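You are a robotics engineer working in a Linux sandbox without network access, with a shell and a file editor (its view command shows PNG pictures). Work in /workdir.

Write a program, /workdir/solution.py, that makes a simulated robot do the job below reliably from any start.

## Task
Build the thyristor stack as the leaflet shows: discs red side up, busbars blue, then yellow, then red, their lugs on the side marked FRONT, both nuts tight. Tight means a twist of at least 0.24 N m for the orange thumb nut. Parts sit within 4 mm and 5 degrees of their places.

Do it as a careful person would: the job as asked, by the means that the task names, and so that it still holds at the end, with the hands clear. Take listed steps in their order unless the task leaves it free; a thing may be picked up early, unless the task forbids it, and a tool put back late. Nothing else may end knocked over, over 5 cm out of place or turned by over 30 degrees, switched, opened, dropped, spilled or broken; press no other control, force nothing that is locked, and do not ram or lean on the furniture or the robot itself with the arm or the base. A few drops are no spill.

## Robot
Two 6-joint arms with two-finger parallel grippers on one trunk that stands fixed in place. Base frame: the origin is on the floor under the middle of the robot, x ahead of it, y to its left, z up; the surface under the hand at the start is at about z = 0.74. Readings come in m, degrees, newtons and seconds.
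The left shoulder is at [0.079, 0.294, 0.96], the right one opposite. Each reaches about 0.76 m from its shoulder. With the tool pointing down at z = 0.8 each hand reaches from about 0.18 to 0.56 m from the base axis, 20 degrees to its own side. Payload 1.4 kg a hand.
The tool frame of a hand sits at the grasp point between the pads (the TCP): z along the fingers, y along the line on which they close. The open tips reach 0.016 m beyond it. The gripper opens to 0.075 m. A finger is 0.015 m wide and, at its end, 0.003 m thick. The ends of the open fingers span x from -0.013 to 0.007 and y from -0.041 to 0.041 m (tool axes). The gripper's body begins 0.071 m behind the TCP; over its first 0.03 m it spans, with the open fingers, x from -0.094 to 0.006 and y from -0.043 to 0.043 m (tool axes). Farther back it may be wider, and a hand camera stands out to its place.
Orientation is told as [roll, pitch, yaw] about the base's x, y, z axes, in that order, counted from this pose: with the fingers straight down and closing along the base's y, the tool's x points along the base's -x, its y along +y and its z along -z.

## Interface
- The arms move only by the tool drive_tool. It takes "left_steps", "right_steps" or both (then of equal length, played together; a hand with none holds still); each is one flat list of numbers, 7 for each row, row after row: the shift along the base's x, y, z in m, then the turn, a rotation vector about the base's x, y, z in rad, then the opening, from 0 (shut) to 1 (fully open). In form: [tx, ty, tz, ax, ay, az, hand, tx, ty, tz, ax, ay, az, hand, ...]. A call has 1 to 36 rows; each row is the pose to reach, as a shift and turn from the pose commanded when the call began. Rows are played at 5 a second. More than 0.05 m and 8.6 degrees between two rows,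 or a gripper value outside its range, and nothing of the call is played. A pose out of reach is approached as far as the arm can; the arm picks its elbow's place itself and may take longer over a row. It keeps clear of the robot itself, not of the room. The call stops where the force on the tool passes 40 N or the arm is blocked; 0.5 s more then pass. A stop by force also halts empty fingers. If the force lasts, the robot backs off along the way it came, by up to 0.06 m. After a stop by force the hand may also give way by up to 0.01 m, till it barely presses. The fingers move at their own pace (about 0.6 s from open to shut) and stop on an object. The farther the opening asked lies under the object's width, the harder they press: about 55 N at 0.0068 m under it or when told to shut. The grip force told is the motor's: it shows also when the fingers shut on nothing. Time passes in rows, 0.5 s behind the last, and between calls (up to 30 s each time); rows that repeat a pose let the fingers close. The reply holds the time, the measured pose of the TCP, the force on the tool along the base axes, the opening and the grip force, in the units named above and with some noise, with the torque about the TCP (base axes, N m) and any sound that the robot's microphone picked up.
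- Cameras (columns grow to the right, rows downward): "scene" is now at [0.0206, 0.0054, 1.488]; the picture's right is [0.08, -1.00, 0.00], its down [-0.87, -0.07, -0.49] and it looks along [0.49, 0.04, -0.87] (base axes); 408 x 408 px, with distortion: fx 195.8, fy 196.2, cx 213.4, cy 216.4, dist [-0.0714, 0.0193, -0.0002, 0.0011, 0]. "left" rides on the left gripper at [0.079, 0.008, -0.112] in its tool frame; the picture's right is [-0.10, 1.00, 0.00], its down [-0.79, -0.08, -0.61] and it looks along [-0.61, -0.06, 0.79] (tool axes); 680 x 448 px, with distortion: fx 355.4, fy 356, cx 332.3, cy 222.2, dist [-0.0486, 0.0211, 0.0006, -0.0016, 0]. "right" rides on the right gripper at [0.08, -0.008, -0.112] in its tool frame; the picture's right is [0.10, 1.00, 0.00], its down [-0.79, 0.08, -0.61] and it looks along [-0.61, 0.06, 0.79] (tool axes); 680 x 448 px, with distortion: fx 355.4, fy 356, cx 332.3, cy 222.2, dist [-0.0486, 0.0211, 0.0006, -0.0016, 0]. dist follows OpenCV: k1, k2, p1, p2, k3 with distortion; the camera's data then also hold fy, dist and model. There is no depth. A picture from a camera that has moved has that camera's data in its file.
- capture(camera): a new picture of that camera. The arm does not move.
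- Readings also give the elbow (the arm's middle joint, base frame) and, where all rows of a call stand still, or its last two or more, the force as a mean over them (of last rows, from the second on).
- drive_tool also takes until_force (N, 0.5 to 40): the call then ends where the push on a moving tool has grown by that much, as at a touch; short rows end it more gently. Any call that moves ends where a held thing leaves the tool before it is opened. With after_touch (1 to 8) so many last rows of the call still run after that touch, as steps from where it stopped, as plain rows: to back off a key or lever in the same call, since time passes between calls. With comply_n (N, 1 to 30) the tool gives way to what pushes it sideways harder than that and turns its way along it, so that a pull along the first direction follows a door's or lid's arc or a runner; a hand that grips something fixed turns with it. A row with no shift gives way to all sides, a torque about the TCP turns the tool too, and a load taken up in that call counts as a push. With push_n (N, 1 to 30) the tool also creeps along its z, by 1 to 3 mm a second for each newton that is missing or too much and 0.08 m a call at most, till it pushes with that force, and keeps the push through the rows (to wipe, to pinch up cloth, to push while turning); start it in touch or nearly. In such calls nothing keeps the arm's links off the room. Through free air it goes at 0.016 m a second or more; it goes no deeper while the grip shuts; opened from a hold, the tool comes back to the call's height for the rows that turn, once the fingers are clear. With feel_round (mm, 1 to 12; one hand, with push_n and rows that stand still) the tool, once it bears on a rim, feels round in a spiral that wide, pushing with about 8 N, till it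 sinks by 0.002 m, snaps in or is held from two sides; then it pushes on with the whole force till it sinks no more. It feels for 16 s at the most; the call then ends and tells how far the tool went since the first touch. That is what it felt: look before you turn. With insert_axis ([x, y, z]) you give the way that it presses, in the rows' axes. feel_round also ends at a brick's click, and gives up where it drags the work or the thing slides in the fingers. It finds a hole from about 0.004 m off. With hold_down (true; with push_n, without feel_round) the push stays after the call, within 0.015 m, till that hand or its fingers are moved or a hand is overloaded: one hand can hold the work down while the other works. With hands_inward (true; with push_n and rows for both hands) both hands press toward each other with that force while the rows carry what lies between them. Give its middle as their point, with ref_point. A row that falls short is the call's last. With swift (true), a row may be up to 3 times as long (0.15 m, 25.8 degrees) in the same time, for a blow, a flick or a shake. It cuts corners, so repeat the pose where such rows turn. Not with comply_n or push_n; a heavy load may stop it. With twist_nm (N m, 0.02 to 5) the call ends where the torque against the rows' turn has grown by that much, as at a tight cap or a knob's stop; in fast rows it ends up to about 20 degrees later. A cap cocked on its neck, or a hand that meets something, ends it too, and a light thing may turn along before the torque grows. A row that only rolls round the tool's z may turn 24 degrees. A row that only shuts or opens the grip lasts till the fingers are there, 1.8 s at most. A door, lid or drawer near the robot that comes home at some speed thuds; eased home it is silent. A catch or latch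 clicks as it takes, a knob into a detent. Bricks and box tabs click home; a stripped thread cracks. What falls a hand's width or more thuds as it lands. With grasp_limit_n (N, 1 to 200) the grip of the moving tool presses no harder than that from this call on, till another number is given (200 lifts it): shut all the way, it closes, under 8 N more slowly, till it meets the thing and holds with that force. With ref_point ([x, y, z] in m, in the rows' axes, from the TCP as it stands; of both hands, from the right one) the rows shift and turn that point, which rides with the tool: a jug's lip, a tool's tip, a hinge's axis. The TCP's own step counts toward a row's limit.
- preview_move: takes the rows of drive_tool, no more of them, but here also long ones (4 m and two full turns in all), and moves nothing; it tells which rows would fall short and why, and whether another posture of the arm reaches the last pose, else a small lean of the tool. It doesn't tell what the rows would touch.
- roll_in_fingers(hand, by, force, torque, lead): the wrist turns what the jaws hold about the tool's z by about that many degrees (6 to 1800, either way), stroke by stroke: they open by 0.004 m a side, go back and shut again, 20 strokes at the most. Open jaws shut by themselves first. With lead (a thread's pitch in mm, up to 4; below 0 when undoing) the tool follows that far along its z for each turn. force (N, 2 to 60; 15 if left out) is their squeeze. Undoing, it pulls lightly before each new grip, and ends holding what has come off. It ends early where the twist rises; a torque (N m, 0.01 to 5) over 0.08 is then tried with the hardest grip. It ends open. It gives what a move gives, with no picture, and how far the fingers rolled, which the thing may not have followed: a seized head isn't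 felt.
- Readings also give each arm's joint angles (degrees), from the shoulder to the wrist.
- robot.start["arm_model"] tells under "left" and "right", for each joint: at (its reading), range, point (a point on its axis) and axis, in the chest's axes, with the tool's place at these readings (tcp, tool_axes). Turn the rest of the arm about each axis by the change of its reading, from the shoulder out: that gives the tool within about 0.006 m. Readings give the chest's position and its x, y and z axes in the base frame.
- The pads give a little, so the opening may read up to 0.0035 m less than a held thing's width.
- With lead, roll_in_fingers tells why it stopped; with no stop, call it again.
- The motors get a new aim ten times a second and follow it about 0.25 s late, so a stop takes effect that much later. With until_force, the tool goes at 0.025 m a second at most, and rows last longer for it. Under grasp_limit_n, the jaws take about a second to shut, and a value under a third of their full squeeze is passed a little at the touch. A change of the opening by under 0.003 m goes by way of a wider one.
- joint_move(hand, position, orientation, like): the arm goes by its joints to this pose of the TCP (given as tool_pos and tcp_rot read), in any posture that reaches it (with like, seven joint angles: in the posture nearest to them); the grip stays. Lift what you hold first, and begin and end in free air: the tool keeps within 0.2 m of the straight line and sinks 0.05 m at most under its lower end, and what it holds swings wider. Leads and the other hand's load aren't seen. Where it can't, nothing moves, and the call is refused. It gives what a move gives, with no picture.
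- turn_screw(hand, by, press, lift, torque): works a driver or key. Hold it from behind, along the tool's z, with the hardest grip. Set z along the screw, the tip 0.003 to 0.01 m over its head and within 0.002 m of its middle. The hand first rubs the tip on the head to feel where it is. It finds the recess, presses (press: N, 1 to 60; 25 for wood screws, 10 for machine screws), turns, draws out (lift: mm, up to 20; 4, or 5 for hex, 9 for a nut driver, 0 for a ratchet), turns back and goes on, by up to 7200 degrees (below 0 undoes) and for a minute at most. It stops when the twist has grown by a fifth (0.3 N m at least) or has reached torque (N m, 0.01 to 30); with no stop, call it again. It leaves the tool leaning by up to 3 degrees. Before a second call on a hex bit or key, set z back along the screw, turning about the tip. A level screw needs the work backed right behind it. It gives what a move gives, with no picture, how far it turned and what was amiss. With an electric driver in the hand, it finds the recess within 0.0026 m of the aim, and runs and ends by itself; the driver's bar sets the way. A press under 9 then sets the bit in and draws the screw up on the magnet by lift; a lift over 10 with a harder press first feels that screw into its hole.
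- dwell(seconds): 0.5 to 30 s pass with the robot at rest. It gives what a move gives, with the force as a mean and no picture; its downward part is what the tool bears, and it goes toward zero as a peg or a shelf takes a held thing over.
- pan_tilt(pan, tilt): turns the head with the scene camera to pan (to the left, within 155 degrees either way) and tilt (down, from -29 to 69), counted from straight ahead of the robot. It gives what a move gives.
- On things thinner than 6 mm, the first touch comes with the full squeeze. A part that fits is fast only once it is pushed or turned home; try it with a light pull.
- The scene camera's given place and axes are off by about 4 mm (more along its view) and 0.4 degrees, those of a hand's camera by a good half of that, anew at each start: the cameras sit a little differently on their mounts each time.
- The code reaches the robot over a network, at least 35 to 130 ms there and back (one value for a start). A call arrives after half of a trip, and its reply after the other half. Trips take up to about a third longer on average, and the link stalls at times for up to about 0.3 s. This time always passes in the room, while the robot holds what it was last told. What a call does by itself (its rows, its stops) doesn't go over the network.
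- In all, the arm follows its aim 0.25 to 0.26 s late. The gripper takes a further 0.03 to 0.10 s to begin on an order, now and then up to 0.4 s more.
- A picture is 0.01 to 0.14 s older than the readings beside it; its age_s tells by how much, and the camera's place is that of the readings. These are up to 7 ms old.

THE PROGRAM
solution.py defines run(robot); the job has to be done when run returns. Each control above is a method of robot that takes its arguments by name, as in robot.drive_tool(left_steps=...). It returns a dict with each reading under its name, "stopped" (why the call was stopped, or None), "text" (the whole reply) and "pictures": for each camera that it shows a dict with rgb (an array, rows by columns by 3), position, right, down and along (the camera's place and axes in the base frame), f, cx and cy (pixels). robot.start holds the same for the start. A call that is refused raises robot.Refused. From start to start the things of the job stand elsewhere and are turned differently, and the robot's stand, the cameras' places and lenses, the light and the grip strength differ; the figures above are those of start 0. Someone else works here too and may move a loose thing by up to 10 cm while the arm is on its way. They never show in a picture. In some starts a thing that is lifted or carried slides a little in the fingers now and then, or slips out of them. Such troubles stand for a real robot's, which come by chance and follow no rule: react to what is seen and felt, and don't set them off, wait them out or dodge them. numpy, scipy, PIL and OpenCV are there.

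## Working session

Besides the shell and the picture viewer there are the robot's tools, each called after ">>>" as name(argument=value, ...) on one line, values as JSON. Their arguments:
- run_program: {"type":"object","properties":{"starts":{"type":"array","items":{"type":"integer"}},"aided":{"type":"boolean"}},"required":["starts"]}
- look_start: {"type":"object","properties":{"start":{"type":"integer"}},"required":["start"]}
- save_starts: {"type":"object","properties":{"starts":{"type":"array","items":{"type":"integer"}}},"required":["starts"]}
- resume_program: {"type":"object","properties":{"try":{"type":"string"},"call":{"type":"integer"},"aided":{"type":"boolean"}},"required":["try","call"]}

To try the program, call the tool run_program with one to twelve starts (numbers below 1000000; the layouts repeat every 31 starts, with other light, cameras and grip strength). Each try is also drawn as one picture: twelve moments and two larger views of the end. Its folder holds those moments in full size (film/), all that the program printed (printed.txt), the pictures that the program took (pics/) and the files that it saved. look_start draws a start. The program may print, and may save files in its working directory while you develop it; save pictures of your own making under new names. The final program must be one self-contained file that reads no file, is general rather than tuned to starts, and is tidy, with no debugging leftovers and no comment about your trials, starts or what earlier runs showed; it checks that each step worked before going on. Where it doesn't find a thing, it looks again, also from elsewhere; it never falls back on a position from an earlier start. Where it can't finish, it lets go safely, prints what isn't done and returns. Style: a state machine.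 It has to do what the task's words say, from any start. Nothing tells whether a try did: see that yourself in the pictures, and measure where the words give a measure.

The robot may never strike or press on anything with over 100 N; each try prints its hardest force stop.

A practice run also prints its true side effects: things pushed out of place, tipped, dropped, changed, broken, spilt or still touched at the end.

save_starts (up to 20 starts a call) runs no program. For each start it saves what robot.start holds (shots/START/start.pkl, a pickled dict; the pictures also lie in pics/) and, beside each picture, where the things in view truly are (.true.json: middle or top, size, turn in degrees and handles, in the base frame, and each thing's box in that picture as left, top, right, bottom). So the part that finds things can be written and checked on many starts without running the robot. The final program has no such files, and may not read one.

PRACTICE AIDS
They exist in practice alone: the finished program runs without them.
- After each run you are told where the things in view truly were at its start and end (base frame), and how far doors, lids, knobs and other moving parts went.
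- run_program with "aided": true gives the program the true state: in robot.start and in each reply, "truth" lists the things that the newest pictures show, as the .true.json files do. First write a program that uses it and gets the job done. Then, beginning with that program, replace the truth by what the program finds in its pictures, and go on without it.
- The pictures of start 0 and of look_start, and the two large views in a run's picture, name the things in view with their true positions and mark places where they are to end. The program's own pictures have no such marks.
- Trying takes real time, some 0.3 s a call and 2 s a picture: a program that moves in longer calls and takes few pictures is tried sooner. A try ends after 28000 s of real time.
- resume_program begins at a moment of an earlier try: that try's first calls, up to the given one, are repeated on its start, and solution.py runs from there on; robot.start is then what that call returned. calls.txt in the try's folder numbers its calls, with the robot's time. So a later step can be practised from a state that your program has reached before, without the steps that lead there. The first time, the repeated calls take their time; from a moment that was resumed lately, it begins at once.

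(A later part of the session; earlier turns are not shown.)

```bash
cd /workdir; sed -n 1,340p src/m_job.py
```

```text
# ---------------------------------------------------------------- the job

NUT = 'thumb nut'
LEAFLET = ['insulator', 'blue busbar', 'cooling block', 'disc', 'yellow busbar', 'cooling block', 'disc',
           'red busbar', 'cooling block', 'insulator', 'clamp bar', NUT, NUT]
APPROACH, PRESS = 12 * MM, 4.0
PITCH, LEAD_IN, NEAR_BAR = 1.25 * MM, 5.5 * MM, 0.6 * MM
LIGHT_GRIP, FIRM_GRIP, FULL_GRIP = 10, 35, 200
SNUG, TIGHT = 0.22, 0.42
MOST_FAILURES, MOST_DETOURS, MOST_STROKES = 12, 16, 45


class Job:
    """A state machine: each state does one step, checks it, and names the next state."""

    def __init__(self, robot):
        self.robot, self.belief = robot, Belief()
        self.shapes = {shape.name: shape for shape in (
            foot_shape(), disc_shape(), block_shape(), insulator_shape(), bar_shape(), nut_shape(),
            busbar_shape('blue', -22), busbar_shape('yellow', 0), busbar_shape('red', 22), rest_shape())}
        self.arms = left, right = [Arm(robot, self.belief, side) for side in ('left', 'right')]
        left.partner, right.partner = right, left
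        stock = [shape for name, shape in self.shapes.items() for _ in range(LEAFLET.count(name) or 1)]
        self.room = Room(self.belief, stock, np.array([arm.hand.place[:3, 3] for arm in self.arms]))
        self.eyes, self.planner = Eyes(self.belief, self.room), Planner(self.room, self.arms)
        self.foot, self.stack, self.to_turn, self.move = self.room.things[0], [], [], None
        self.views = self.detours = self.failures = self.misfits = self.strokes = self.record = 0
        for arm in self.arms:
            self.eyes.calibrate(arm, arm.picture)

    # ------------------------------------------------------------ helpers

    def travel(self, arm, goal, opening=None):
        """Bring an arm to a pose through free air, slowly where it is tight."""
        opening = arm.opening if arm.held else arm.asked if opening is None else opening
        tight = self.planner.gaps(arm, goal[None], opening)[0] < CLEAR
        entry = self.planner.way_out(arm, goal, opening) if tight else goal
        if length(arm.aimed(), entry) > 0.02 or abs(opening - arm.opening) > 3 * MM:
            arm.follow(self.planner.route(arm, entry, opening), 0.6 if arm.held else 1.0,
                       opening=None if arm.held else opening)
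        if tight:
            arm.settle(entry, 3 * MM, tries=2)
            arm.follow([goal], 0.3)

    def make_way(self, arm, work):
        """Send the other arm home if it stands near the poses that this one will work in."""
        busy = balls(arm.hand.frames(arm.hand.joints(np.array(work))[0]))
        if apart(arm.partner.balls(), busy)[0] < 2 * FAR:
            self.travel(arm.partner, arm.partner.home, 0.0)

    def watch(self, arm, points, work):
        """Let the other hand's camera look at some points while this arm works in some poses."""
        pose = self.planner.viewpoint(arm.partner, points, self.room.others(self.move.thing), work)
        self.travel(arm.partner, arm.partner.home if pose is None else pose, 0.0)

    def inspect(self, arm, points, **how):
        """Send the other arm home, and bring this one's camera to where it sees some points, if it can get there."""
        self.travel(arm.partner, arm.partner.home, 0.0)
        pose = self.planner.viewpoint(arm, points, self.room.others(), **how)
        if pose is not None:
            self.travel(arm, pose, 0.0)

    def seat(self):
        """The frame that the next part is laid by, its place in that frame, and the height it comes down from."""
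        foot, shape = self.foot, self.shapes[LEAFLET[len(self.stack) - 1]]
        if shape.name == NUT:
            taken = self.stack[-1].shape.name == NUT
            return foot, shift(-np.sign(self.stack[-1].T[0, 3]) * ROD_X if taken else -ROD_X, 0, ROD_TOP), 7 * MM
        if not shape.symmetry:
            return self.stack[-1], shift(z=self.stack[-1].shape.height), 7 * MM
        height = sum(thing.shape.height for thing in self.stack)
        return foot, shift(z=height), ROD_TOP + 4 * MM - height

    def hold(self, move):
        """The thing now rides with the hand; it may slide, and swing about the line between the pads."""
        arm, G = move.arm, move.grip
        swing = np.r_[np.cross(carry(G, PAD)[0], G[:3, 1]), G[:3, 1]] * 3 * DEG
        slack = adjoint(G) * [2 * MM, 0.5 * MM, 2 * MM, 0.8 * DEG, 0, 0.8 * DEG]
        self.belief.put(move.thing, inv(G), np.c_[slack, swing * (1 if move.thing.shape.symmetry else 0.5)], arm.hand)
        move.thing.slack = 3 * np.c_[slack, swing]
        arm.held, arm.hand.load, arm.gripped = move.thing, move.thing.shape.weight, arm.opening
        arm.load_point = carry(inv(G), move.thing.shape.middle[None])

    def raise_clear(self, arm):
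        """Lift the held thing over its neighbours, or off the rods."""
        thing = arm.held
        holes = carry(inv(self.foot.world()) @ thing.world(), HOLES * (thing.shape.symmetry > 0))
        if thing.shape.name != NUT and norm((holes[:, None] - HOLES)[..., :2]).min() < 12 * MM:
            height = ROD_TOP + 15 * MM - holes[:, 2].min()
        else:
            height = np.clip(TABLE + 0.3 - thing.world()[2, 3], 0, HOVER + 10 * MM)
        poses = shift(z=np.linspace(0, max(height, 0), 9)) @ arm.aimed()
        q, ok = arm.hand.joints(poses, DEG, 8 * DEG)
        reached = np.logical_and.accumulate(ok & (apart(balls(arm.hand.frames(q)), arm.partner.balls()) > CLEAR)).sum()
        arm.follow([poses[max(reached - 1, 0)]], 0.25, force=thing.shape.weight * EZ)

    def release(self, arm, T, sigma, parent=None):
        """The held thing now lies at T."""
        thing, arm.held, arm.hand.load = arm.held, None, 0.0
        thing.slack = None
        self.belief.put(thing, T, thing.free(sigma), parent)

    def let_go(self, arm, T, sigma, parent=None):
        """Hand the weight over, open the fingers a little and draw back."""
        opening = opened(self.move.width, TO_LEAVE if self.move.hold else TO_TAKE)
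        self.release(arm, T, sigma, parent)
        arm.play(np.tile(arm.aim, (3, 1)), force=0 * EZ)
        arm.fingers(opening, grasp_limit_n=FULL_GRIP)
        arm.follow([self.planner.way_out(arm, arm.aimed(), opening)], 0.3)

    def withdraw(self, arm):
        """Let go of whatever is between the fingers, and back out of a tight place."""
        opening = opened(arm.opening, TO_LEAVE) if arm.asked < arm.opening - 2 * MM else arm.asked
        arm.play(np.tile(arm.aim, (4, 1)), opening, force=0 * EZ, grasp_limit_n=FULL_GRIP)
        if self.planner.gaps(arm, arm.aimed()[None], opening)[0] < FAR:
            arm.follow([self.planner.way_out(arm, arm.aimed(), opening)], 0.3)

    def wiggle(self, arm, place, radius):
        """Let the held thing rub round a place, so that it finds its way in."""
        k = np.arange(1, 31)
        size = radius * np.clip(np.minimum(k / 4, (30 - k) / 20), 0, 1)
        twist = turn(2, 0.6 * size / ROD_X * np.sin(0.55 * k) * (arm.held.shape.symmetry > 0))
        poses = place @ shift(size * np.cos(0.9 * k), size * np.sin(0.9 * k)) @ twist @ inv(arm.held.T)
        arm.play(arm.hand.joints(poses)[0])

    # ------------------------------------------------------------ states: finding things

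    def head_pictures(self):
        yield self.robot.capture(camera='scene')['pictures']['scene']
        for pan in (0, 30, -30):
            self.robot.pan_tilt(pan=pan, tilt=58)
            yield self.robot.capture(camera='scene')['pictures']['scene']

    def survey(self):
        """Measure the bench with the head camera, and again when the arms are out of its way."""
        eyes = self.eyes
        if not eyes.find_mat(self.robot.start['pictures']['scene']) and not any(map(eyes.find_mat, self.head_pictures())):
            raise Trouble('the bench is not seen')
        for arm in self.arms:
            homes = shift(0.26, arm.sign * np.arange(0.36, 0.15, -0.04), 1.02) @ tool_axes(0.0, 10 * DEG)
            gaps = self.room.from_walls(balls(arm.hand.frames(arm.hand.joints(homes)[0]))) - BALL_RADII
            arm.home = homes[np.minimum(gaps.min(1), 40 * MM).argmax()]
            self.travel(arm, arm.home, 0.0)
        for data in self.head_pictures():
            if eyes.find_mat(data) and eyes.find_leaflet(data):
                break
        self.room.search_anew()
        return self.search

    def search(self):
        """Look at one more part of the bench, till all is found or all is seen. At first each hand looks twice."""
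        room, lost, owed = self.room, self.room.lost(), self.room.looks_owed()
        if not (lost and owed.any()) and (self.stack or self.views >= 4):
            self.views = 0
            return self.choose if self.stack else self.read_foot
        last = lost[0].middle() if lost and self.stack else room.patches.mean(0) * [1, 0, 1]
        arm = sorted(self.arms, key=lambda arm: -np.sign(last[1]) * arm.sign)[self.views // 2 % 2]
        distances = norm(room.patches[:, None] - room.patches)
        cost = norm(room.patches[:, :2] - last[:2]) + 0.5 * norm(room.patches - arm.hand.place[:3, 3])
        best = (cost - 0.03 * np.sqrt((distances < 0.07) @ owed ** 2) + (owed == 0)).argmin()
        self.views += 1
        room.visits += distances[best] < 0.09
        self.inspect(arm, room.patches[distances[best] < (0.09 if self.stack else 0.16)][::3] + 0.025 * EZ,
                     above=0.22 if self.foot.lost() else 0.06, facing=EZ + 0.4 * around(7)[3 * self.views % 7])
        self.eyes.look_round(arm)
        return self.search

    def examine(self):
        """A thing that was found lying askew must look right to both hands' cameras."""
        thing = next(thing for thing in self.room.others() if thing.in_doubt)
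        thing.in_doubt, sightings = False, 0
        for arm in sorted(self.arms, key=lambda arm: length(arm.aimed(), arm.home)):
            if not thing.lost():
                self.inspect(arm, carry(thing.world(), thing.shape.spots[:, :3] + thing.shape.spots[:, 3:6] * MM),
                             facing=EZ + 0.4 * arm.sign * EY)
                sightings += thing in self.eyes.look(arm)
        self.detours += thing.in_doubt
        if sightings < 1 + (self.failures < 3):
            self.room.lose(thing)
            raise Trouble(f'the {thing.shape.name} is not seen clearly')
        return self.choose

    def read_foot(self):
        """The front of the foot is its lettered side: the near one, unless that is blank."""
        foot = self.foot
        if foot.lost():
            raise Trouble('the foot is not found')
        face = np.stack(grid(spaced(-56, 56, 1), [-38], spaced(5, 11, 1)), 1) * MM
        arm = min(self.arms, key=lambda arm: (inv(foot.T) @ arm.hand.place)[1, 3])
        self.inspect(arm, carry(foot.T, face[::29]), above=0.05, facing=-foot.T[:3, 1])
        lettered = self.eyes.lettered(arm, carry(foot.T, face)) if foot in self.eyes.look(arm) else None
        if lettered is None:
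            raise Trouble('the side of the foot is not seen')
        if not lettered:
            self.belief.put(foot, foot.T @ turn(2, np.pi), spread(2, 0.2, 0.15, 2))
        self.stack.append(foot)
        return self.choose

    # ------------------------------------------------------------ states: stacking

    def leaves(self, part, things):
        """The ways to hold a part at its seat, among some things."""
        base, place, lift = self.seat()
        seat, shape = base.world() @ place, part.shape
        if shape.name == NUT:
            return self.planner.wrenches(part, seat)
        return self.planner.holds(part, seat, TO_LEAVE, lift + APPROACH, things, not shape.symmetry)

    def plan(self, part):
        """The next move of a part toward its seat."""
        return self.planner.transfer(part, self.leaves(part, self.room.others(part)), 2 + 3 * self.detours)

    def dislodge(self, thing):
        """A move for a thing that none of its usual grips reaches."""
        return self.planner.haul(thing) or self.planner.right(thing) or self.planner.shove(thing)

    def make_room(self, part):
        """Think loose things away, the nearest first, till the part can be moved; then clear that way."""
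        room, planner = self.room, self.planner
        centre = part.middle() if self.leaves(part, room.others(part)) else self.foot.middle()
        loose = [thing for thing in room.others(part, *self.stack) if thing.shape.grips]
        loose.sort(key=lambda thing: norm(thing.middle() - centre) - thing.shape.radius)
        for count in (1, 3, len(loose)):
            room.thought_away = loose[:count]
            move = self.plan(part) or not planner.takes(part) and self.dislodge(part)
            room.thought_away = []
            if move:
                points = swept(move)
                gaps = {thing: thing.shape.field(carry(inv(thing.world()), points)).min() for thing in loose[:count]}
                for thing in sorted(gaps, key=gaps.get)[:3]:
                    clearing = gaps[thing] < 30 * MM and (planner.put_away(thing, points) or self.dislodge(thing))
                    if clearing:
                        return clearing

    def best_move(self, parts):
        """Move a part toward its seat; failing that, bring one within reach, clear a way for one, or push one."""
        planner, stuck = self.planner, [part for part in parts if not self.planner.takes(part)]
        return (cheapest(self.plan(part) for part in parts if part not in stuck)
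                or cheapest(planner.haul(part) or planner.right(part) for part in stuck)
                or cheapest(planner.shove(part) for part in stuck if part.askew() and self.detours % 4 < 2)
                or cheapest(map(self.make_room, parts))
                or cheapest(planner.right(part) or planner.shove(part) for part in parts if part.parent is None))

    def choose(self):
        """Plan the next move of the part that the leaflet asks for; one that lies askew comes first."""
        if not self.stack or self.room.lost() and self.room.looks_owed().any():
            return self.search
        if self.foot.lost():
            raise Trouble('the foot is not found')
        if any(thing.in_doubt for thing in self.room.others()) and self.detours < MOST_DETOURS:
            return self.examine
        if self.to_turn:
            return self.reach_nut
        if len(self.stack) > len(LEAFLET):
            return self.finish
        if self.misfits >= 3 and self.stack[-1].shape.name in ('disc', 'insulator'):
            return self.review
        name = LEAFLET[len(self.stack) - 1]
        parts = [thing for thing in self.room.others(*self.stack) if thing.shape.name == name]
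        if not parts:
            raise Trouble(f'the {name} is not found')
        self.eyes.moved = False
        self.move = self.best_move([part for part in parts if part.askew()])
        if self.move is None and not any(part.parent for part in parts):
            self.move = self.best_move([part for part in parts if not part.askew()])
        if self.move is None or self.detours > MOST_DETOURS:
            raise Trouble(f'no way was found to bring the {name} to the stack')
        return self.haul if isinstance(self.move, Haul) else self.fetch

    def as_planned(self, arm, thing, tool):
        """Look from over a thing: it must be seen, and nothing may have been moved since the plan was made."""
        seen = thing in self.eyes.look(arm)
        if not seen and thing.parent is None and not thing.lost():
            self.room.lose(thing)
            raise Trouble(f'the {thing.shape.name} is not seen')
        return not thing.lost() and not self.eyes.moved and length(arm.aimed(), tool(HOVER)) < 1.2

    def haul(self):
        """Move a thing along the bench with the shut fingertips: hooked into one of its holes, or pushing its side."""
        _, thing, arm, twin, start, way, hooked = self.move
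        press = PRESS * hooked

        def tool(height):
            return shift(z=height) @ thing.world() @ twin @ start

        self.make_way(arm, [tool(0), shift(*way) @ tool(0.1)])
        self.travel(arm, tool(HOVER), 0.0)
        if not self.as_planned(arm, thing, tool):
            return self.choose
        arm.settle(tool(12 * MM if hooked else HOVER), 2 * MM, tries=3)
        self.eyes.look(arm)
        arm.settle(tool(7 * MM), 1.2 * MM)
        arm.load_point, down = PAD, tool(0)
        arm.follow([down], 0.15)
        arm.exert(-press * EZ)
        before = carry(arm.hand.world(), PAD)[0]
        arm.follow([shift(*way) @ down], 0.15, force=0.6 * (press + thing.shape.weight) * way / norm(way) - press * EZ)
        arm.aim = arm.hand.q
        arm.exert(0 * EZ)
        gone = (carry(arm.hand.world(), PAD)[0] - before) * [1, 1, 0]
        place = trailed(thing.world() @ twin, gone) @ inv(twin) if hooked else shift(*gone + 8 * MM * way / norm(way)) @ thing.world()
        self.belief.put(thing, place, thing.free(spread(8, 0.3, 0.3, 15)))
        arm.follow([self.planner.way_out(arm, arm.aimed(), 0.0)], 0.3)
        if not hooked:
            self.room.lose(thing)
        self.eyes.look(arm)
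        self.detours += 1
        return self.choose

    def fetch(self):
        move = self.move
        arm, thing = move.arm, move.thing

        def tool(height):
            return raised(thing.world() @ move.grip, height)

        self.make_way(arm, [tool(0), tool(0.1), move.goal @ move.grip, shift(z=0.1) @ move.goal @ move.grip])
        self.travel(arm, tool(HOVER), opened(move.width, TO_TAKE if thing.parent is None else TO_LEAVE))
        if not self.as_planned(arm, thing, tool):
            return self.choose
        surprise = length(arm.aimed(), tool(HOVER))
        arm.settle(tool(HOVER - 10 * MM), 2 * MM, tries=3)
        if surprise > 0.07:
            self.eyes.look(arm)
        arm.follow([tool(1.5 * MM)], 0.25)
        arm.settle(tool(0), 1.5 * MM, tries=3)
        arm.fingers(0.0)
        if not -5 * MM < arm.opening - move.width < 2.5 * MM:
            raise Trouble(f'the fingers missed the {thing.shape.name}')
        self.hold(move)
        self.raise_clear(arm)
        self.eyes.look(arm)
        return self.bring if move.final else self.set_aside

    def set_aside(self):
        """Put the held thing down on the bench, to be taken with another grip. If tilted, it falls flat by itself."""
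        move = self.move
        arm, thing = move.arm, move.thing
        tool, lowest = move.goal @ move.grip, carry(move.goal, thing.shape.corners)[:, 2].min()
        droop = max(lowest - carry(tool @ thing.T, thing.shape.corners)[:, 2].min(), 0)
```

```bash
cd /workdir; sed -n 341,660p src/m_job.py; cat src/z_run.py; cat dev/hooks.py dev/dbg.py
```

```text
        self.make_way(arm, [tool, shift(z=0.1) @ tool])
        self.travel(arm, shift(z=HOVER + droop) @ tool)
        arm.settle(shift(z=12 * MM + droop) @ tool, 3 * MM, tries=2)
        arm.follow([shift(z=-2 * MM) @ tool], 0.15)
        self.let_go(arm, move.goal, spread(3, 0.3, 0.3, 3))
        if move.hold is None:
            self.room.lose(thing)
        self.eyes.look(arm)
        self.detours += 1
        return self.choose

    def bring(self):
        """Carry the held part over its seat, with the other hand's camera watching."""
        move, (base, place, lift) = self.move, self.seat()
        arm, thing = move.arm, move.thing
        self.place = inv(base.world()) @ move.goal
        self.place[:2, 3] = place[:2, 3]
        if thing.shape.symmetry:
            self.place = place @ turn(2, np.pi * round(yaw_of(self.place) / np.pi))
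        places = shift(z=np.array([lift, 0, lift / 2, lift + 0.04])) @ base.world() @ self.place
        points = np.vstack([*carry(places[[0, 0, 1]], thing.shape.clumps[::3, 0]),
                            carry(places[0], HOLES - 0.02 * EZ)])
        work = places @ inv(thing.T)
        self.make_way(arm, arm.hand.frames(np.linspace(arm.aim, arm.hand.joints(work[3])[0], 5))[:, 6])
        self.travel(arm, shift(z=APPROACH) @ work[0])
        work = np.concatenate([work, [self.planner.way_out(arm, work[1], arm.opening)]])
        if thing.shape.name == NUT:
            turns = self.planner.stroke(arm, thing, places[1], move.grip)[0]
            work = np.concatenate([work, places[1] @ turns @ move.grip])
        self.watch(arm, points, work)
        return self.thread if thing.shape.name == NUT else self.lower

    def over_seat(self, height):
        return shift(z=height) @ self.seat()[0].world() @ self.place

    def marks(self):
        return HOLES if self.move.thing.shape.symmetry else HOLES * 0.3

    def short_of(self, height):
        """How far the held part hangs above a height over its seat."""
        return (carry(self.move.thing.world(), self.marks()) - carry(self.over_seat(height), self.marks()))[:, 2].max()

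    def line_up(self):
        lift, arm, thing = self.seat()[2], self.move.arm, self.move.thing
        for height, tolerance in ((lift + 5 * MM, 2 * MM), (lift, 0.8 * MM)):
            seen = self.eyes.look_both(arm, thing)
            if not set(seen) & set(self.stack) or length(thing.world(), self.over_seat(height)) > 2:
                raise Trouble('the stack is not seen under the part')
            arm.settle(self.over_seat(height) @ inv(thing.T), tolerance, carry(thing.T, self.marks()))

    def sink(self, height, allowed, pace):
        """Let the held part down to a height over its seat, working it in where it catches."""
        arm, thing = self.move.arm, self.move.thing
        arm.follow([self.over_seat(height) @ inv(thing.T)], pace)
        for radius, lag in ((2.5 * MM, allowed - 2.5 * MM), (4 * MM, allowed - 1.5 * MM)):
            if self.short_of(height) > lag:
                self.wiggle(arm, self.over_seat(height), radius)
        if self.short_of(height) > allowed:
            self.eyes.look_both(arm, thing)
            if self.short_of(height) > allowed:
                self.misfits += height < 0
                raise Trouble(f'the {thing.shape.name} does not go down')

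    def lower(self):
        """Line the part up with its seat, let it down, and let go."""
        lift = self.seat()[2]
        self.line_up()
        for height, pace in ((lift - 12 * MM, 0.12), (lift - 45 * MM, 0.2)):
            if height > 5 * MM:
                self.sink(height, 6 * MM, pace)
        self.sink(-2.5 * MM, (7 if self.move.thing.shape.symmetry else 6) * MM, 0.2 if lift > 20 * MM else 0.12)
        self.let_go(self.move.arm, self.seated(), spread(1.5, 1.5, 2, 2), self.foot)
        self.belief.loosen(self.foot, spread(0.5, 0, 0, 0.5))
        return self.check

    def seated(self):
        base, level, _ = self.seat()
        return inv(self.foot.world()) @ base.world() @ level @ turn(2, yaw_of(self.place))

    def sits(self, thing):
        off = inv(self.seated()) @ thing.T
        return norm(off[:2, 3]) < 3.5 * MM and abs(off[2, 3]) < 2 * MM and off[2, 2] > np.cos(3.5 * DEG)

    def sightings(self, thing):
        """How many cameras see a part that was put on the stack."""
        self.belief.put(thing, self.seated(), thing.free(spread(1.5, 1.5, 2.5, 2)), self.foot)
        thing.slack = thing.free(PUSH)
        seen, thing.slack = self.eyes.look_both(self.move.arm, thing), None
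        return seen.count(thing)

    def check(self):
        """Both cameras must see that the part sits; in doubt, they look again from nearer. If not, it is taken up."""
        arm, thing = self.move.arm, self.move.thing
        if self.sightings(thing) == 2 and self.sits(thing):
            return self.done_with(thing)
        points = carry(thing.world(), thing.shape.spots[:, :3] + thing.shape.spots[:, 3:6] * MM)
        self.inspect(arm, points, facing=2 * EZ - self.foot.T[:3, 1])
        self.watch(arm, points, arm.aimed()[None])
        if not self.sightings(thing):
            matches = np.concatenate([np.equal(*self.eyes.colours(viewer, thing)) for viewer in self.arms])
            if matches.sum() < 0.4 * len(matches):
                self.room.lose(thing)
                raise Trouble(f'the {thing.shape.name} is not on the stack')
        if not self.sits(thing):
            self.misfits += 1
            raise Trouble(f'the {thing.shape.name} does not sit in its place')
        return self.done_with(thing)

    def review(self):
        """Where a part will not fit, the round one under it may be out of its ring: uncover that and check it again."""
        upper = [thing for thing in self.room.others(*self.stack) if thing.parent is self.foot]
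        clearing = upper and self.planner.put_away(upper[0], carry(self.foot.T, self.foot.shape.corners))
        if clearing and self.detours < MOST_DETOURS:
            self.move = clearing
            return self.fetch
        self.misfits, self.move = 0, self.move._replace(thing=self.stack.pop())
        self.place = np.eye(4)
        return self.check

    def done_with(self, thing):
        self.stack.append(thing)
        self.misfits = self.strokes = 0
        if len(self.stack) > self.record:
            self.record, self.detours, self.failures, self.planner.whim = len(self.stack), 0, 0, 0
        return self.choose

    # ------------------------------------------------------------ states: the nuts

    def thread(self):
        """Slip the held nut over the end of its rod, and give it a first turn."""
        (foot, place, _), arm, nut = self.seat(), self.move.arm, self.move.thing
        self.line_up()
        self.sink(-LEAD_IN - 2 * MM, 6.5 * MM, 0.1)
        arm.exert(-0.7 * EZ)
        start = self.over_seat(-LEAD_IN)
        turns = self.planner.stroke(arm, nut, start, self.move.grip)[0]
        arm.play(arm.hand.joints(start @ turns @ inv(nut.T))[0], grasp_limit_n=LIGHT_GRIP)
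        self.let_go(arm, shift(z=-LEAD_IN) @ place, spread(0.3, 1, 0.3, 0), foot)
        if nut not in self.eyes.look(arm) + self.eyes.look(arm.partner):
            self.inspect(arm, carry(nut.world(), nut.shape.clumps[:, 0]))
            if nut not in self.eyes.look(arm) and np.equal(*self.eyes.colours(arm, nut)).sum() < 3:
                self.room.lose(nut)
                raise Trouble('the nut is not on its rod')
        self.to_turn.append(nut)
        return self.done_with(nut)

    def rod_place(self, nut):
        return self.foot.world() @ shift(np.sign(nut.T[0, 3]) * ROD_X, 0, nut.T[2, 3])

    def on_nut(self, turns):
        return self.rod_place(self.move.thing) @ turns @ self.move.grip

    def bar(self):
        return self.stack[LEAFLET.index('clamp bar') + 1]

    def over_bar(self, nut):
        """How far a nut stands over the clamp bar, were that level."""
        return nut.T[2, 3] - self.bar().T[2, 3] - self.bar().shape.height

    def reach_nut(self):
        """Put the open fingers round a nut on its rod, with the other hand's camera watching."""
        nut = self.to_turn[0]
        holds = self.planner.wrenches(nut, self.rod_place(nut))
        if not holds:
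            raise Trouble('no hand can turn the nut')
        arm, (grip, width, cost) = holds[0].arm, nut.shape.grips[holds[0].grip]
        self.move = Move(cost, nut, arm, grip, width, nut.world(), True, holds[0])
        self.turns = self.planner.stroke(arm, nut, self.rod_place(nut), grip)[0]
        work = self.on_nut(self.turns[::-1])
        points = np.vstack([carry(thing.world(), thing.shape.clumps[:, 0]) for thing in (nut, nut, self.bar())])
        self.watch(arm, points, np.concatenate([work[[-1]], work, [arm.aimed(), shift(z=0.05) @ work[-1]]]))
        self.travel(arm, shift(z=HOVER) @ work[-1], opened(width, TO_TAKE))
        nut.slack, self.strokes = nut.free(spread(0.5, 3, 2, 0)), 0
        self.eyes.look(arm.partner)
        self.eyes.look(arm)
        arm.follow([self.on_nut(self.turns[0])], 0.2)
        arm.load_point = PAD
        return self.run_down if self.over_bar(nut) > NEAR_BAR or len(self.stack) <= len(LEAFLET) else self.tighten

    def twist(self, turns, grip, torque, press=0.0):
        """Take hold of the nut, turn it, let go and go back. Tells how far it turned if it came to a stop."""
        arm, nut, opening = self.move.arm, self.move.thing, opened(self.move.width, 11 * MM)
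        self.strokes += 1
        if self.strokes > MOST_STROKES:
            raise Trouble('the nut does not come tight')
        arm.settle(self.on_nut(turns[0]), 2 * MM, tries=2)
        arm.fingers(0.0, grasp_limit_n=grip)
        if not -5 * MM < arm.opening - self.move.width < 2.5 * MM:
            raise Trouble('the fingers missed the nut')
        start = arm.hand.world()
        stop = arm.play(arm.hand.joints(self.on_nut(turns[1:]))[0], force=-press * EZ, twist_nm=torque)
        turned = -step_between(start, arm.hand.world())[5]
        nut.T[2, 3] -= min(PITCH * turned / (2 * np.pi), self.over_bar(nut) + NEAR_BAR)
        self.belief.loosen(self.foot, spread(0.2, 0, 0, 0.2))
        if press:
            arm.exert(0 * EZ)
        arm.fingers(opening, grasp_limit_n=FULL_GRIP)
        back = self.turns[0] @ turn(2, np.linspace(-turned, 0, int(abs(turned) / NOTCH) + 2))
        arm.play(arm.hand.joints(self.on_nut(back))[0])
        return turned if stop else None

    def run_down(self):
        """Quick strokes with a light grip. The first nut must stop short of the clamp bar, or it would tip it."""
        nut, alone = self.move.thing, len(self.stack) <= len(LEAFLET)
        for _ in range(3):
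            if alone and self.over_bar(nut) < NEAR_BAR:
                return self.leave_nut
            press = 1.0 if nut.T[2, 3] > ROD_TOP - LEAD_IN - MM else 0.0
            if self.twist(self.turns, LIGHT_GRIP, SNUG, press) is not None:
                return self.leave_nut if alone else self.tighten
        self.eyes.look(self.move.arm.partner)
        return self.tighten if self.over_bar(nut) < -NEAR_BAR / 2 and not alone else self.run_down

    def tighten(self):
        """Turn slowly with a firm grip up to the torque; a second go must find the nut tight already."""
        slowly = self.turns[0] @ turn(2, -np.arange(37) * 0.8 * DEG)
        for _ in range(3):
            turned = self.twist(slowly, FIRM_GRIP, TIGHT)
            if turned is None:
                break
            if turned < 6 * DEG:
                return self.leave_nut
        return self.run_down

    def leave_nut(self):
        """Draw back, and see that the nut is down. If it had to be tightened, the other one is tried again."""
        arm, nut = self.move.arm, self.move.thing
        arm.follow([self.planner.way_out(arm, arm.aimed(), arm.opening)], 0.3)
        self.belief.loosen(nut, spread(0, 1, 0, 0))
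        self.eyes.look(arm)
        self.eyes.look(arm.partner)
        nut.slack = None
        if self.over_bar(nut) > 3 * NEAR_BAR:
            raise Trouble('the nut is not down on the clamp bar')
        self.to_turn = [other for other in self.stack[-2:]
                        if other.shape is nut.shape and other is not nut and self.strokes > 1]
        return self.choose

    # ------------------------------------------------------------ states: troubles and the end

    def react(self, trouble):
        print(f'Trouble: {trouble}.')
        self.failures += 1
        self.planner.whim = min(self.failures, 3)
        return self.recover if self.failures <= MOST_FAILURES else self.give_up

    def recover(self):
        """Back out of a step that went wrong. A part in the hand gets another go, or is put down to be taken anew."""
        if not len(self.room.patches):
            return self.survey
        for arm in self.arms:
            if arm.dropped():
                return self.after_drop
            if length(arm.aimed(), arm.hand.world()) > 0.6:
                arm.follow([arm.hand.world()], 0.5)
            if arm.held:
                self.raise_clear(arm)
                self.eyes.look(arm)
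                if self.failures > 1:
                    self.travel(arm.partner, arm.partner.home, 0.0)
                swung = length(inv(arm.held.T), self.move.grip) > 2
                if self.move.final and self.failures % 3 and not swung and not self.foot.lost():
                    return self.bring
                self.move = self.planner.put_back(self.move) or self.move
                return self.bring if self.move.final else self.set_aside
        for arm in self.arms:
            self.withdraw(arm)
        for thing in self.room.things:
            thing.slack = None
        for arm in sorted(self.arms, key=lambda arm: length(arm.aimed(), arm.home)):
            self.travel(arm, arm.home, 0.0)
        if self.room.lost():
            self.room.search_anew()
        return self.choose

    def after_drop(self):
        """A part has slipped out. Over its seat it may have fallen into place; otherwise it must be sought."""
        arm, thing = self.move.arm, self.move.thing
        over_seat = self.move.final and norm((thing.world() - self.move.goal)[:2, 3]) < 12 * MM
        if over_seat and thing.shape.name != NUT:
            self.release(arm, self.seated(), spread(3, 2, 4, 3), self.foot)
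            self.withdraw(arm)
            return self.check
        self.release(arm, thing.world(), np.zeros(6))
        self.room.lose(thing)
        self.withdraw(arm)
        return self.choose

    def give_up(self):
        """Put down what is held, draw back, and tell what is left undone."""
        for arm in [arm for arm in self.arms if arm.home is not None]:
            with suppress(Trouble):
                if arm.held and not arm.dropped():
                    self.raise_clear(arm)
                    self.move = self.planner.put_back(self.move) or self.move._replace(final=True)
                    if not self.move.final:
                        self.set_aside()
            with suppress(Trouble):
                if arm.held and not arm.dropped():
                    poses = shift(z=-np.arange(60) * 5 * MM) @ arm.aimed()
                    arm.follow([poses[np.argmin(self.planner.gaps(arm, poses) > 2 * MM)]], 0.2)
            with suppress(Trouble):
                arm.held = None
                self.withdraw(arm)
                self.travel(arm, arm.home)
        missing = LEAFLET[max(len(self.stack) - 1, 0):]
        print(f'Not done. Not on the stack: {", ".join(missing) or "nothing"}. '
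              f'Nuts not tight: {missing.count(NUT) + len(self.to_turn)}.')

    def finish(self):
        for arm in self.arms:
            self.travel(arm, arm.home)
        print('The stack is built, and both nuts are tight.')
def run(robot):
    job = Job(robot)
    state = job.survey
    while state:
        try:
            state = state()
        except Trouble as trouble:
            state = job.react(trouble)

# ======== development hooks
import pickle,io,os,time,glob,json,traceback
np.set_printoptions(precision=1,suppress=True,linewidth=220)
class Spy:
    def __init__(s,robot,n=0):
        s.r=robot;s.n=n;s.start=robot.start;s.Refused=robot.Refused;s.truth=[];s.last=None
    def __getattr__(s,name):
        f=getattr(s.r,name)
        def call(**kw):
            s.n+=1;r=f(**kw)
            if name=='capture': s.truth=r.get('truth') or s.truth
            else: s.last=r
            for k in r:
                if 'out of reach' in k: log(JOB,'  !!',k,r[k])
            if r.get('stopped'): log(JOB,'  STOP',r['stopped'])
            t=r.get('text','')
            for key in('ound','hear','thud','click','crack'):
                i=t.find(key)
                if i>=0 and name!='capture': log(JOB,'  !!',t[max(0,i-10):i+70].replace('\n',' '));break
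            return r
        return call
LOGFILE=[]
def log(job,*a):
    line=' '.join(map(str,('#%d'%job.robot.n,*a)));LOGFILE.append(line+'\n')
    if a[0] in('TROUBLE','FINISH','GIVE_UP'): print(line,flush=True)
def BENCH(job): return job.foot.T if not job.foot.lost() else turn(2,-135*DEG)
JOB=None
def truth_err(job,thing):
    c=thing.middle() if 'busbar' in thing.shape.name else carry(thing.world(),np.array([[0,0,thing.shape.middle[2]]]))[0]
    ts=[t for t in job.robot.truth if truth_name(t)==thing.shape.name]
    if not ts: return ''
    t=min(ts,key=lambda t:norm(t['centre']-c));return 'true-est %s tilt %s'%((t['centre']-c)@BENCH(job)[:3,:3]*1e3,t['tilt'])+(' z %s yaw %s'%(t['foot_top_z'][0],t['yaw']) if 'nut' in t['name'] else '')
_look=Eyes.look
def look(self,arm,spared=None):
    job=JOB;fits={};_fit=Eyes.fit
    def fit(s,a,thing,*k,**kw):
        fits[thing]=_fit(s,a,thing,*k,**kw);return fits[thing]
    lost=set(job.room.lost());Eyes.fit=fit;before=arm.hand.frames(arm.hand.q)[6];q=arm.hand.q
    try: seen=_look(self,arm,spared)
    finally: Eyes.fit=_fit
    im=canvas(arm.picture)
    for f in fits.values():
        if f.count: draw_fit(im,arm.picture,f)
    cv2.imwrite('dbg_%03d.jpg'%job.robot.n,im[::-1,::-1],[1,85])
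    th=job.move.thing if job.move else None
    o=' '.join('%s!%.2f/%d/%.0f'%(t.shape.name[:4],f.share,f.count,f.surprise) for t,f in fits.items() if t not in seen and f.count>=20)
    x=''
    if th in fits: x='| %s %.2f/%d/%.0f %s'%(th.shape.name[:4],fits[th].share,fits[th].count,fits[th].surprise,truth_err(job,th))
    if th is not None and th.parent is job.move.arm.hand: x+=' inhand %s'%(step_between(np.eye(4),job.move.grip@th.T)*U)
    x+=''.join(' LOST '+t.shape.name for t in set(job.room.lost())-lost)
    shares='>'.join(SHARES);SHARES.clear()
    log(job,' look',arm.side[0],shares,'seen',len(seen),'innov %.1f'%(norm(arm.hand.frames(q)[6][:3,3]-before[:3,3])*1e3),o,x)
    return seen
Eyes.look=look
_lay_all=Eyes.lay_all;SHARES=[]
def lay_all(self,arm,things):
    r=_lay_all(self,arm,things);SHARES.append('%.2f'%r[0]);return r
Eyes.lay_all=lay_all
_look_both=Eyes.look_both
def look_both(self,arm,thing):
    job=JOB;fits=[];_fit=Eyes.fit
    def fit(s,a,t,*k,**kw):
        f=_fit(s,a,t,*k,**kw)
        if t is thing: fits.append((a,f))
        return f
    Eyes.fit=fit;before=thing.world()
    try: seen=_look_both(self,arm,thing)
    finally: Eyes.fit=_fit
    ims=[]
    for a in (arm.partner,arm):
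        im=canvas(a.picture);f=Fit(a.picture,thing.shape,inv(a.eye.world())@thing.world(),np.eye(6)*1e-10,self.blockers(a,self.room.others(thing)),spans=(2,))
        if f.count: draw_fit(im,a.picture,f)
        ims.append(im[::-1,::-1])
    cv2.imwrite('both_%03d.jpg'%job.robot.n,np.hstack(ims),[1,85])
    x=' inhand %s'%(step_between(np.eye(4),job.move.grip@thing.T)*U) if thing.parent is arm.hand else ' seat %s'%(step_between(np.eye(4),inv(job.seated())@thing.T)*U)
    log(job,' both',thing.shape.name[:4],'n',seen.count(thing),' '.join('%s%.2f/%d/%.0f'%(a.side[0],f.share,f.count,f.surprise) for a,f in fits),'moved %.1f'%(norm((thing.world()-before)[:3,3])*1e3),truth_err(job,thing),x)
    return seen
Eyes.look_both=look_both
_find=Eyes.find
def find(self,arm,thing):
    a=thing.world();r=_find(self,arm,thing)
    if r: log(JOB,' found',thing.shape.name,'moved %.0f'%(norm((thing.world()-a)[:2,3])*1e3) if a[2,3]>0 else '',truth_err(JOB,thing))
    return r
Eyes.find=find
_lettered=Eyes.lettered
def lettered(self,arm,points):
    r=_lettered(self,arm,points);p=carry(inv(arm.eye.world()),points);shown=arm.picture.shows(p,self.blockers(arm,self.room.others()))
    if shown.any(): log(JOB,' lettered',r,'shown %.2f'%shown.mean(),np.percentile(sample(arm.picture.smooth,arm.picture.project(p[shown])[None])[0,:,0],[15,50,85]))
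    return r
Eyes.lettered=lettered
_look_round=Eyes.look_round
def look_round(self,arm):
    _look_round(self,arm);room=self.room;B=inv(BENCH(JOB));c=carry(B@room.mat.T,room.mat.shape.corners)[:,:2];L=B@room.leaflet.T
    log(JOB,' room mat',c.min(0)*1e3,c.max(0)*1e3,'leaflet',L[:3,3]*1e3,round(yaw_of(L)/DEG),'lost',[t.shape.name for t in room.lost()],'owed',(room.looks_owed()>0).sum(),'odd',((room.looks_owed()>0)&(room.worth==ODD)).sum())
Eyes.look_round=look_round
_settle=Arm.settle
def settle(self,T,tol,*a,**k):
    n=JOB.robot.n;m=_settle(self,T,tol,*a,**k)
    if VERBOSE: log(JOB,' settle',self.side[0],'%d calls miss %.1f'%(JOB.robot.n-n,m*1e3),'trim',self.trim/DEG)
    return m
Arm.settle=settle
_follow=Arm.follow
def follow(self,way,pace=1.0,**k):
    _follow(self,way,pace,**k)
    if VERBOSE: log(JOB,' follow',self.side[0],len(way),'miss',(self.hand.world()[:3,3]-way[-1][:3,3])@BENCH(JOB)[:3,:3]*1e3,'dq',(self.hand.q-self.aim)/DEG)
Arm.follow=follow
_play=Arm.play;PLAYS=[]
def play(self,joints,*a,**k):
    q0=self.hand.q;r=_play(self,joints,*a,**k)
    PLAYS.append(dict(n=JOB.robot.n,side=self.side,q0=q0,q=self.hand.q,aim=self.aim,cmd=unchain(inv(self.hand.place)@self.command),trim=self.trim,lead=self.lead,rows=len(joints),held=self.held and self.held.shape.name,give=self.give(self.aim,self.force),force=self.force,op=self.opening))
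    return r
Arm.play=play
_wiggle=Job.wiggle
def wiggle(self,arm,place,radius):
    a=(inv(place)@arm.held.world());_wiggle(self,arm,place,radius);b=(inv(place)@arm.held.world())
    log(self,' wiggle %.1f'%(radius*1e3),step_between(np.eye(4),a)*U,'->',step_between(np.eye(4),b)*U)
Job.wiggle=wiggle
_twist=Job.twist
def twist(self,turns,grip,torque,press=0.0):
    arm=self.move.arm;info=[];pl=arm.play
    def play(joints,*a,**k):
        r=pl(joints,*a,**k);L=self.robot.last
        if 'twist_nm' in k and L: info.append('lag %s F %s T %s op %.1f/%.0fN'%(step_between(arm.aimed(),arm.hand.world())*U,L[arm.side+'_ft_force'],L[arm.side+'_ft_torque'],arm.opening*1e3,L[arm.side+'_grip_force']))
        return r
    arm.play=play
    try: r=_twist(self,turns,grip,torque,press)
    finally: del arm.play
    log(self,' twist',grip,'z %.1f gap %.1f'%(self.move.thing.T[2,3]*1e3,self.over_bar(self.move.thing)*1e3),r and round(r/DEG,1),*info);return r
Job.twist=twist
def lean_of(g): return round(np.degrees(np.arctan2(g[:2,2]@-g[:2,0]/max(norm(g[:2,0]),1e-9),-g[2,2])))
def tilt_of(T): return np.degrees(np.arccos(np.clip(T[2,2],-1,1)))
def describe(job):
    m=job.move;B=inv(BENCH(job));f=lambda T:'%s/%.0f'%(((B@T)[:2,3]*1e3).round(),yaw_of(B@T)/DEG)
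    if isinstance(m,Haul): return '%s %s cost %.1f from %s to %s joints %s'%(m.thing.shape.name+('' if m.hooked else ' SHOVE way %s tilt %.0f'%((B[:3,:3]@m.way*1e3).round(),tilt_of(m.thing.world()))),m.arm.side,m.cost,f(m.thing.world()),f(trailed(m.thing.world()@m.twin,m.way)),m.arm.hand.joints(m.thing.world()@m.twin@m.tool)[0]/DEG)
    return '%s %s cost %.1f lean %d at %s w%.0f from %s to %s'%(m.thing.shape.name,m.arm.side,m.cost,lean_of(m.grip),(carry(m.grip,PAD)[0]*1e3).round(),m.width*1e3,f(m.thing.world()),'STACK tilt %.0f z %.0f'%(np.degrees(np.arccos(min(1,m.goal[2,2]))),(m.goal[2,3]-TABLE)*1e3) if m.final else f(m.goal)+('' if m.hold else ' RIGHT tilt %.0f -> %.0f fall %.0f'%(tilt_of(m.thing.world()),tilt_of(m.goal),(carry(m.goal,m.thing.shape.corners)[:,2].min()-TABLE)*1e3)))
def persistent(job):
    ids={id(job.robot):'robot'};objs={'robot':job.robot}
    for k,v in list(job.shapes.items())+[(a.side,a.gripper) for a in job.arms]+[(k,v) for k,v in globals().items() if isinstance(v,type) and v.__module__==Job.__module__]:
        ids[id(v)]=k;objs[k]=v
    return ids,objs
def save(job,state):
    ids,_=persistent(job)
    class P(pickle.Pickler):
        def persistent_id(s,o): return ids.get(id(o))
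    pics=[a.picture for a in job.arms]
    for a in job.arms:
        p=Picture.__new__(Picture);p.__dict__={k:v for k,v in a.picture.__dict__.items() if np.size(v)<100};a.picture=p
    with open('ck_%03d_%s.pkl'%(job.robot.n,state.__name__),'wb') as f: P(f).dump((job.__dict__,state.__name__))
    for a,p in zip(job.arms,pics): a.picture=p
def load(robot,path):
    job=Job.__new__(Job);objs=dict(robot=robot,left=Gripper(1),right=Gripper(-1),**SHAPES)
    class Up(pickle.Unpickler):
        def persistent_load(s,k): return objs[k] if k in objs else globals()[k]
    job.__dict__,name=Up(open(path,'rb')).load();return job,getattr(job,name)
def run(robot):
    global JOB,SHAPES
    SHAPES=all_shapes();t0=time.time()
    if RESUME:
        spy=Spy(robot,int(os.path.basename(RESUME).split('_')[1]));job,state=load(spy,RESUME)
    else:
        job=Job(Spy(robot));state=job.survey
    JOB=job;troubles=0
    if 'experiment' in globals(): state=experiment(job,state)
    while state:
        log(job,state.__name__.upper(),'%.0fs'%(time.time()-t0),describe(job) if state.__name__ in('fetch','haul') else '')
        if job.robot.n and hasattr(job,state.__name__): save(job,state)
        if state.__name__=='choose' and len(job.stack)>STOP_AT: break
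        try: state=state()
        except Trouble as e:
            log(job,'TROUBLE',e);troubles+=1
            if troubles>MAX_TROUBLES: break
            state=job.react(e)
        except Exception:
            print(traceback.format_exc());break
    if PLAYS: pickle.dump(PLAYS,open('plays.pkl','wb'))
    if LOGFILE: open('log.txt','w').write(''.join(LOGFILE))
np.set_printoptions(precision=2,suppress=True,linewidth=200)
U=np.array([1e3]*3+[1/DEG]*3)
def truth_pose(t):
    T=turn(2,t['yaw']*DEG);T[:3,3]=np.array(t['centre'])-T[:3,:3]@[0,-.0178 if 'tipped' in t['name'] else 0,0];T[2,3]=t['foot_top_z'][0];return T
def truth_name(t):
    n=t['name']
    return n.replace('-tipped','') if 'tipped' in n else {'stack foot':'foot','brown insulator':'insulator','disc thyristor':'disc','orange thumb nut':'thumb nut'}.get(n,n)
def canvas(pic,sc=2): return cv2.resize(np.clip(pic.rgb,0,255).astype(np.uint8)[:,:,::-1],None,fx=sc,fy=sc,interpolation=cv2.INTER_CUBIC)
def dots(im,uv,col,sc=2,r=13):
    for u in uv:
        if abs(u).max()<5000: cv2.circle(im,tuple(np.int32(((u+.5)*sc-.5)*16)),r,col,-1,16,4)
def draw_fit(im,pic,f,sc=2):
    if f.count:
        uv=pic.project(carry(f.T,f.edges[:,:3]));dots(im,uv[f.matched],(0,255,0),sc);dots(im,uv[~f.matched],(255,0,255),sc)
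def merged_truth(n):
    out=[]
    for f in sorted(glob.glob(f'/workdir/shots/{n}/pics/*.true.json')):
        for t in json.load(open(f))['things']:
            if not any(u['name']==t['name'] and np.linalg.norm(np.subtract(t['centre'],u['centre']))<.01 for u in out): out.append(t)
    return out
def all_shapes():
    return {s.name:s for s in[foot_shape(),rest_shape(),block_shape(),insulator_shape(),disc_shape(),bar_shape(),nut_shape(),busbar_shape('blue',-22),busbar_shape('yellow',0),busbar_shape('red',22)]}
def truth_pose(t):
    T=turn(2,t['yaw']*DEG);c=np.array(t['centre']);bus='tipped' in t['name']
    if t['tilt'] and bus:
        # the direction of the tilt is not told: take the one that best gives the told heights
        s=SHAPES[truth_name(t)];a=np.arange(72)*5*DEG;R=turn(2,a)@turn(0,t['tilt']*DEG)@turn(2,-a)@T
        R[:,:3,3]=c-R[:,:3,:3]@s.middle;z=carry(R,s.corners)[:,:,2];zb=carry(R,box_corners(s.corners.min(0),s.corners.max(0)))[:,:,2]
        return R[(abs(z.min(1)-t['foot_top_z'][0])+abs(z.max(1)-t['foot_top_z'][1])).argmin()]
    T[:3,3]=c-T[:3,:3]@[0,-.0178 if bus else 0,0];T[2,3]=t['foot_top_z'][0];return T
```

```bash
cd /workdir; awk 'length>120 {print FILENAME": "FNR": "length}' src/*.py; cat dev/ed.py; sed -n 1,200p dev/mock.py; python3 -c "import pyflakes" ; python3 -c "import pycodestyle"
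```

```text
src/b_shapes.py: 103: 121
src/e_room.py: 82: 121
src/g_eyes.py: 134: 127
src/g_eyes.py: 197: 122
src/g_eyes.py: 227: 124
src/g_eyes.py: 253: 125
src/h_planner.py: 72: 122
src/h_planner.py: 141: 122
src/h_planner.py: 150: 123
src/h_planner.py: 221: 121
src/h_planner.py: 229: 124
src/h_planner.py: 274: 122
src/h_planner.py: 290: 124
src/h_planner.py: 310: 137
src/h_planner.py: 345: 123
src/h_planner.py: 390: 123
src/m_job.py: 137: 122
src/m_job.py: 301: 134
def sub(f,a,b,n=1):
    f=f if '/' in f else [x for x in __import__('glob').glob('/workdir/src/%s_*.py'%f)][0]
    s=open(f).read();assert s.count(a)>=1,(f,a);open(f,'w').write(s.replace(a,b) if n==0 else s.replace(a,b,n))
def cut(f,a,b,new):
    f=f if '/' in f else [x for x in __import__('glob').glob('/workdir/src/%s_*.py'%f)][0]
    s=open(f).read();i=s.index(a);j=s.index(b,i) if b else len(s);open(f,'w').write(s[:i]+new+s[j:])
# offline run of the planner with perfect execution:  mock.py start...
import sys,pickle,glob,subprocess,os
exec(open('/workdir/solution.py').read())
RESUME=None;VERBOSE=0;MAX_TROUBLES=3
class Robot:
    class Refused(Exception): pass
    def __init__(s,n):
        s.start=pickle.load(open(f'/workdir/shots/{n}/start.pkl','rb'));s.tr=merged_truth(n);s.state=dict(s.start)
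        if n==12: s.tr.append(dict(name='stack foot',centre=[.544,-.021,.83],yaw=-135,tilt=0,foot_top_z=[.74,.9]))
    def capture(s,camera): return s.start
    def pan_tilt(s,**k): return dict(s.state,stopped=None)
    def drive_tool(s,**kw): return dict(s.state,stopped=None)
ROWS=[0]
def _p(self,joints,opening=None,force=None,**o):
    JOB.robot.n+=1;ROWS[0]+=len(joints)
    assert self.hand.joints(self.hand.frames(joints)[:,6],0,5*DEG)[1].all(),'rows out of reach'
    self.aim=self.hand.q=joints[-1]
    if opening is not None:
        self.asked=self.opening=np.ravel(opening)[-1]
        m=JOB.move
        if self.asked==0 and m and m.arm is self and len(joints)==1 and hasattr(m,'grip') and length(self.aimed(),m.thing.world()@m.grip)<.2: self.opening=m.width
def play(self,joints,opening=None,force=None,**o):
    _p(self,joints,opening,force)
    if o.get('grasp_limit_n',200)<200 and self.asked==0: self.opening=.031
    if o.get('twist_nm',0)>.3: self.aim=self.hand.q=joints[2];return 'twist'
Arm.play=play
def look(self,arm,spared=None):
    JOB.robot.n+=1;tr=JOB.robot.r.tr;V=inv(arm.eye.world())
    for t in list(tr):
        if truth_name(t) not in SHAPES: continue
        T=truth_pose(t);sh=SHAPES[truth_name(t)]
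        p=carry(V@T,sh.spots[:,:3])
        if arm.picture.shows(p,self.blockers(arm,[])).mean()>.85 and norm(p).max()<.65:
            th=[x for x in self.room.lost() if x.shape.name==sh.name][0];self.belief.put(th,T,spread(1,1,1,1));th.met=True;tr[:]=[u for u in tr if u is not t]
    return self.room.others()
Eyes.look=look
Eyes.look_both=lambda s,arm,thing:[t for t in s.look(arm)+s.look(arm.partner) if t is not thing]+[thing]*2
Eyes.lettered=lambda s,arm,points:True if arm.picture.shows(carry(inv(arm.eye.world()),points),s.blockers(arm,s.room.others())).mean()>.5 else None
def look_round(self,arm):
    self.look(arm);room=self.room;points = carry(inv(arm.eye.world()), room.patches + 0.025 * EZ)
    room.worth[arm.picture.shows(points, self.blockers(arm, room.others())) & (norm(points) < 0.45)]=BARE
Eyes.look_round=look_round
_fl=Eyes.find_leaflet
def fl(self,data):
    if not _fl(self,data):
        F=truth_pose([t for t in JOB.robot.r.tr if t['name']=='stack foot'][0]);self.belief.put(self.room.leaflet,F@shift(0,.28,0),spread(1,1,1,1))
    return True
Eyes.find_leaflet=fl
_save=save;save=lambda *a:0
COUNT={}
def log(job,*a):
    if a[0].isupper(): COUNT[a[0]]=COUNT.get(a[0],0)+1
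    if a[0] in('TROUBLE','GIVE_UP') or len(sys.argv)==2 and a[0].isupper(): print(' ',*a,flush=True)
_route=Planner.route
def route(self,arm,goal,opening):
    try: return _route(self,arm,goal,opening)
    except Trouble:
        ends=np.array([arm.aimed(),goal]);B=inv(BENCH(JOB))
        print('   route fails: held',arm.held and arm.held.shape.name,'ends',(B@ends)[:,:3,3]*1e3,'gaps',self.gaps(arm,ends,opening)*1e3,'q',arm.hand.joints(ends)[0]/DEG,'apart',apart(balls(arm.hand.frames(arm.hand.joints(ends)[0])),arm.partner.balls())*1e3,'partner',(B@arm.partner.aimed())[:3,3]*1e3);raise
Planner.route=route
for n in map(int,sys.argv[1:]):
    ROWS[0]=0;COUNT.clear();t0=time.time();print('start',n,flush=True);run(Robot(n));print('  calls',JOB.robot.n,'rows',ROWS[0],'stack',len(JOB.stack)-1,*['%s %d'%(k.lower(),COUNT.get(k,0)) for k in('SEARCH','HAUL','SET_ASIDE')],'%.0fs'%(time.time()-t0),flush=True)Traceback (most recent call last):
  File "<string>", line 1, in <module>
    import pyflakes
ModuleNotFoundError: No module named 'pyflakes'
Traceback (most recent call last):
  File "<string>", line 1, in <module>
    import pycodestyle
ModuleNotFoundError: No module named 'pycodestyle'
```

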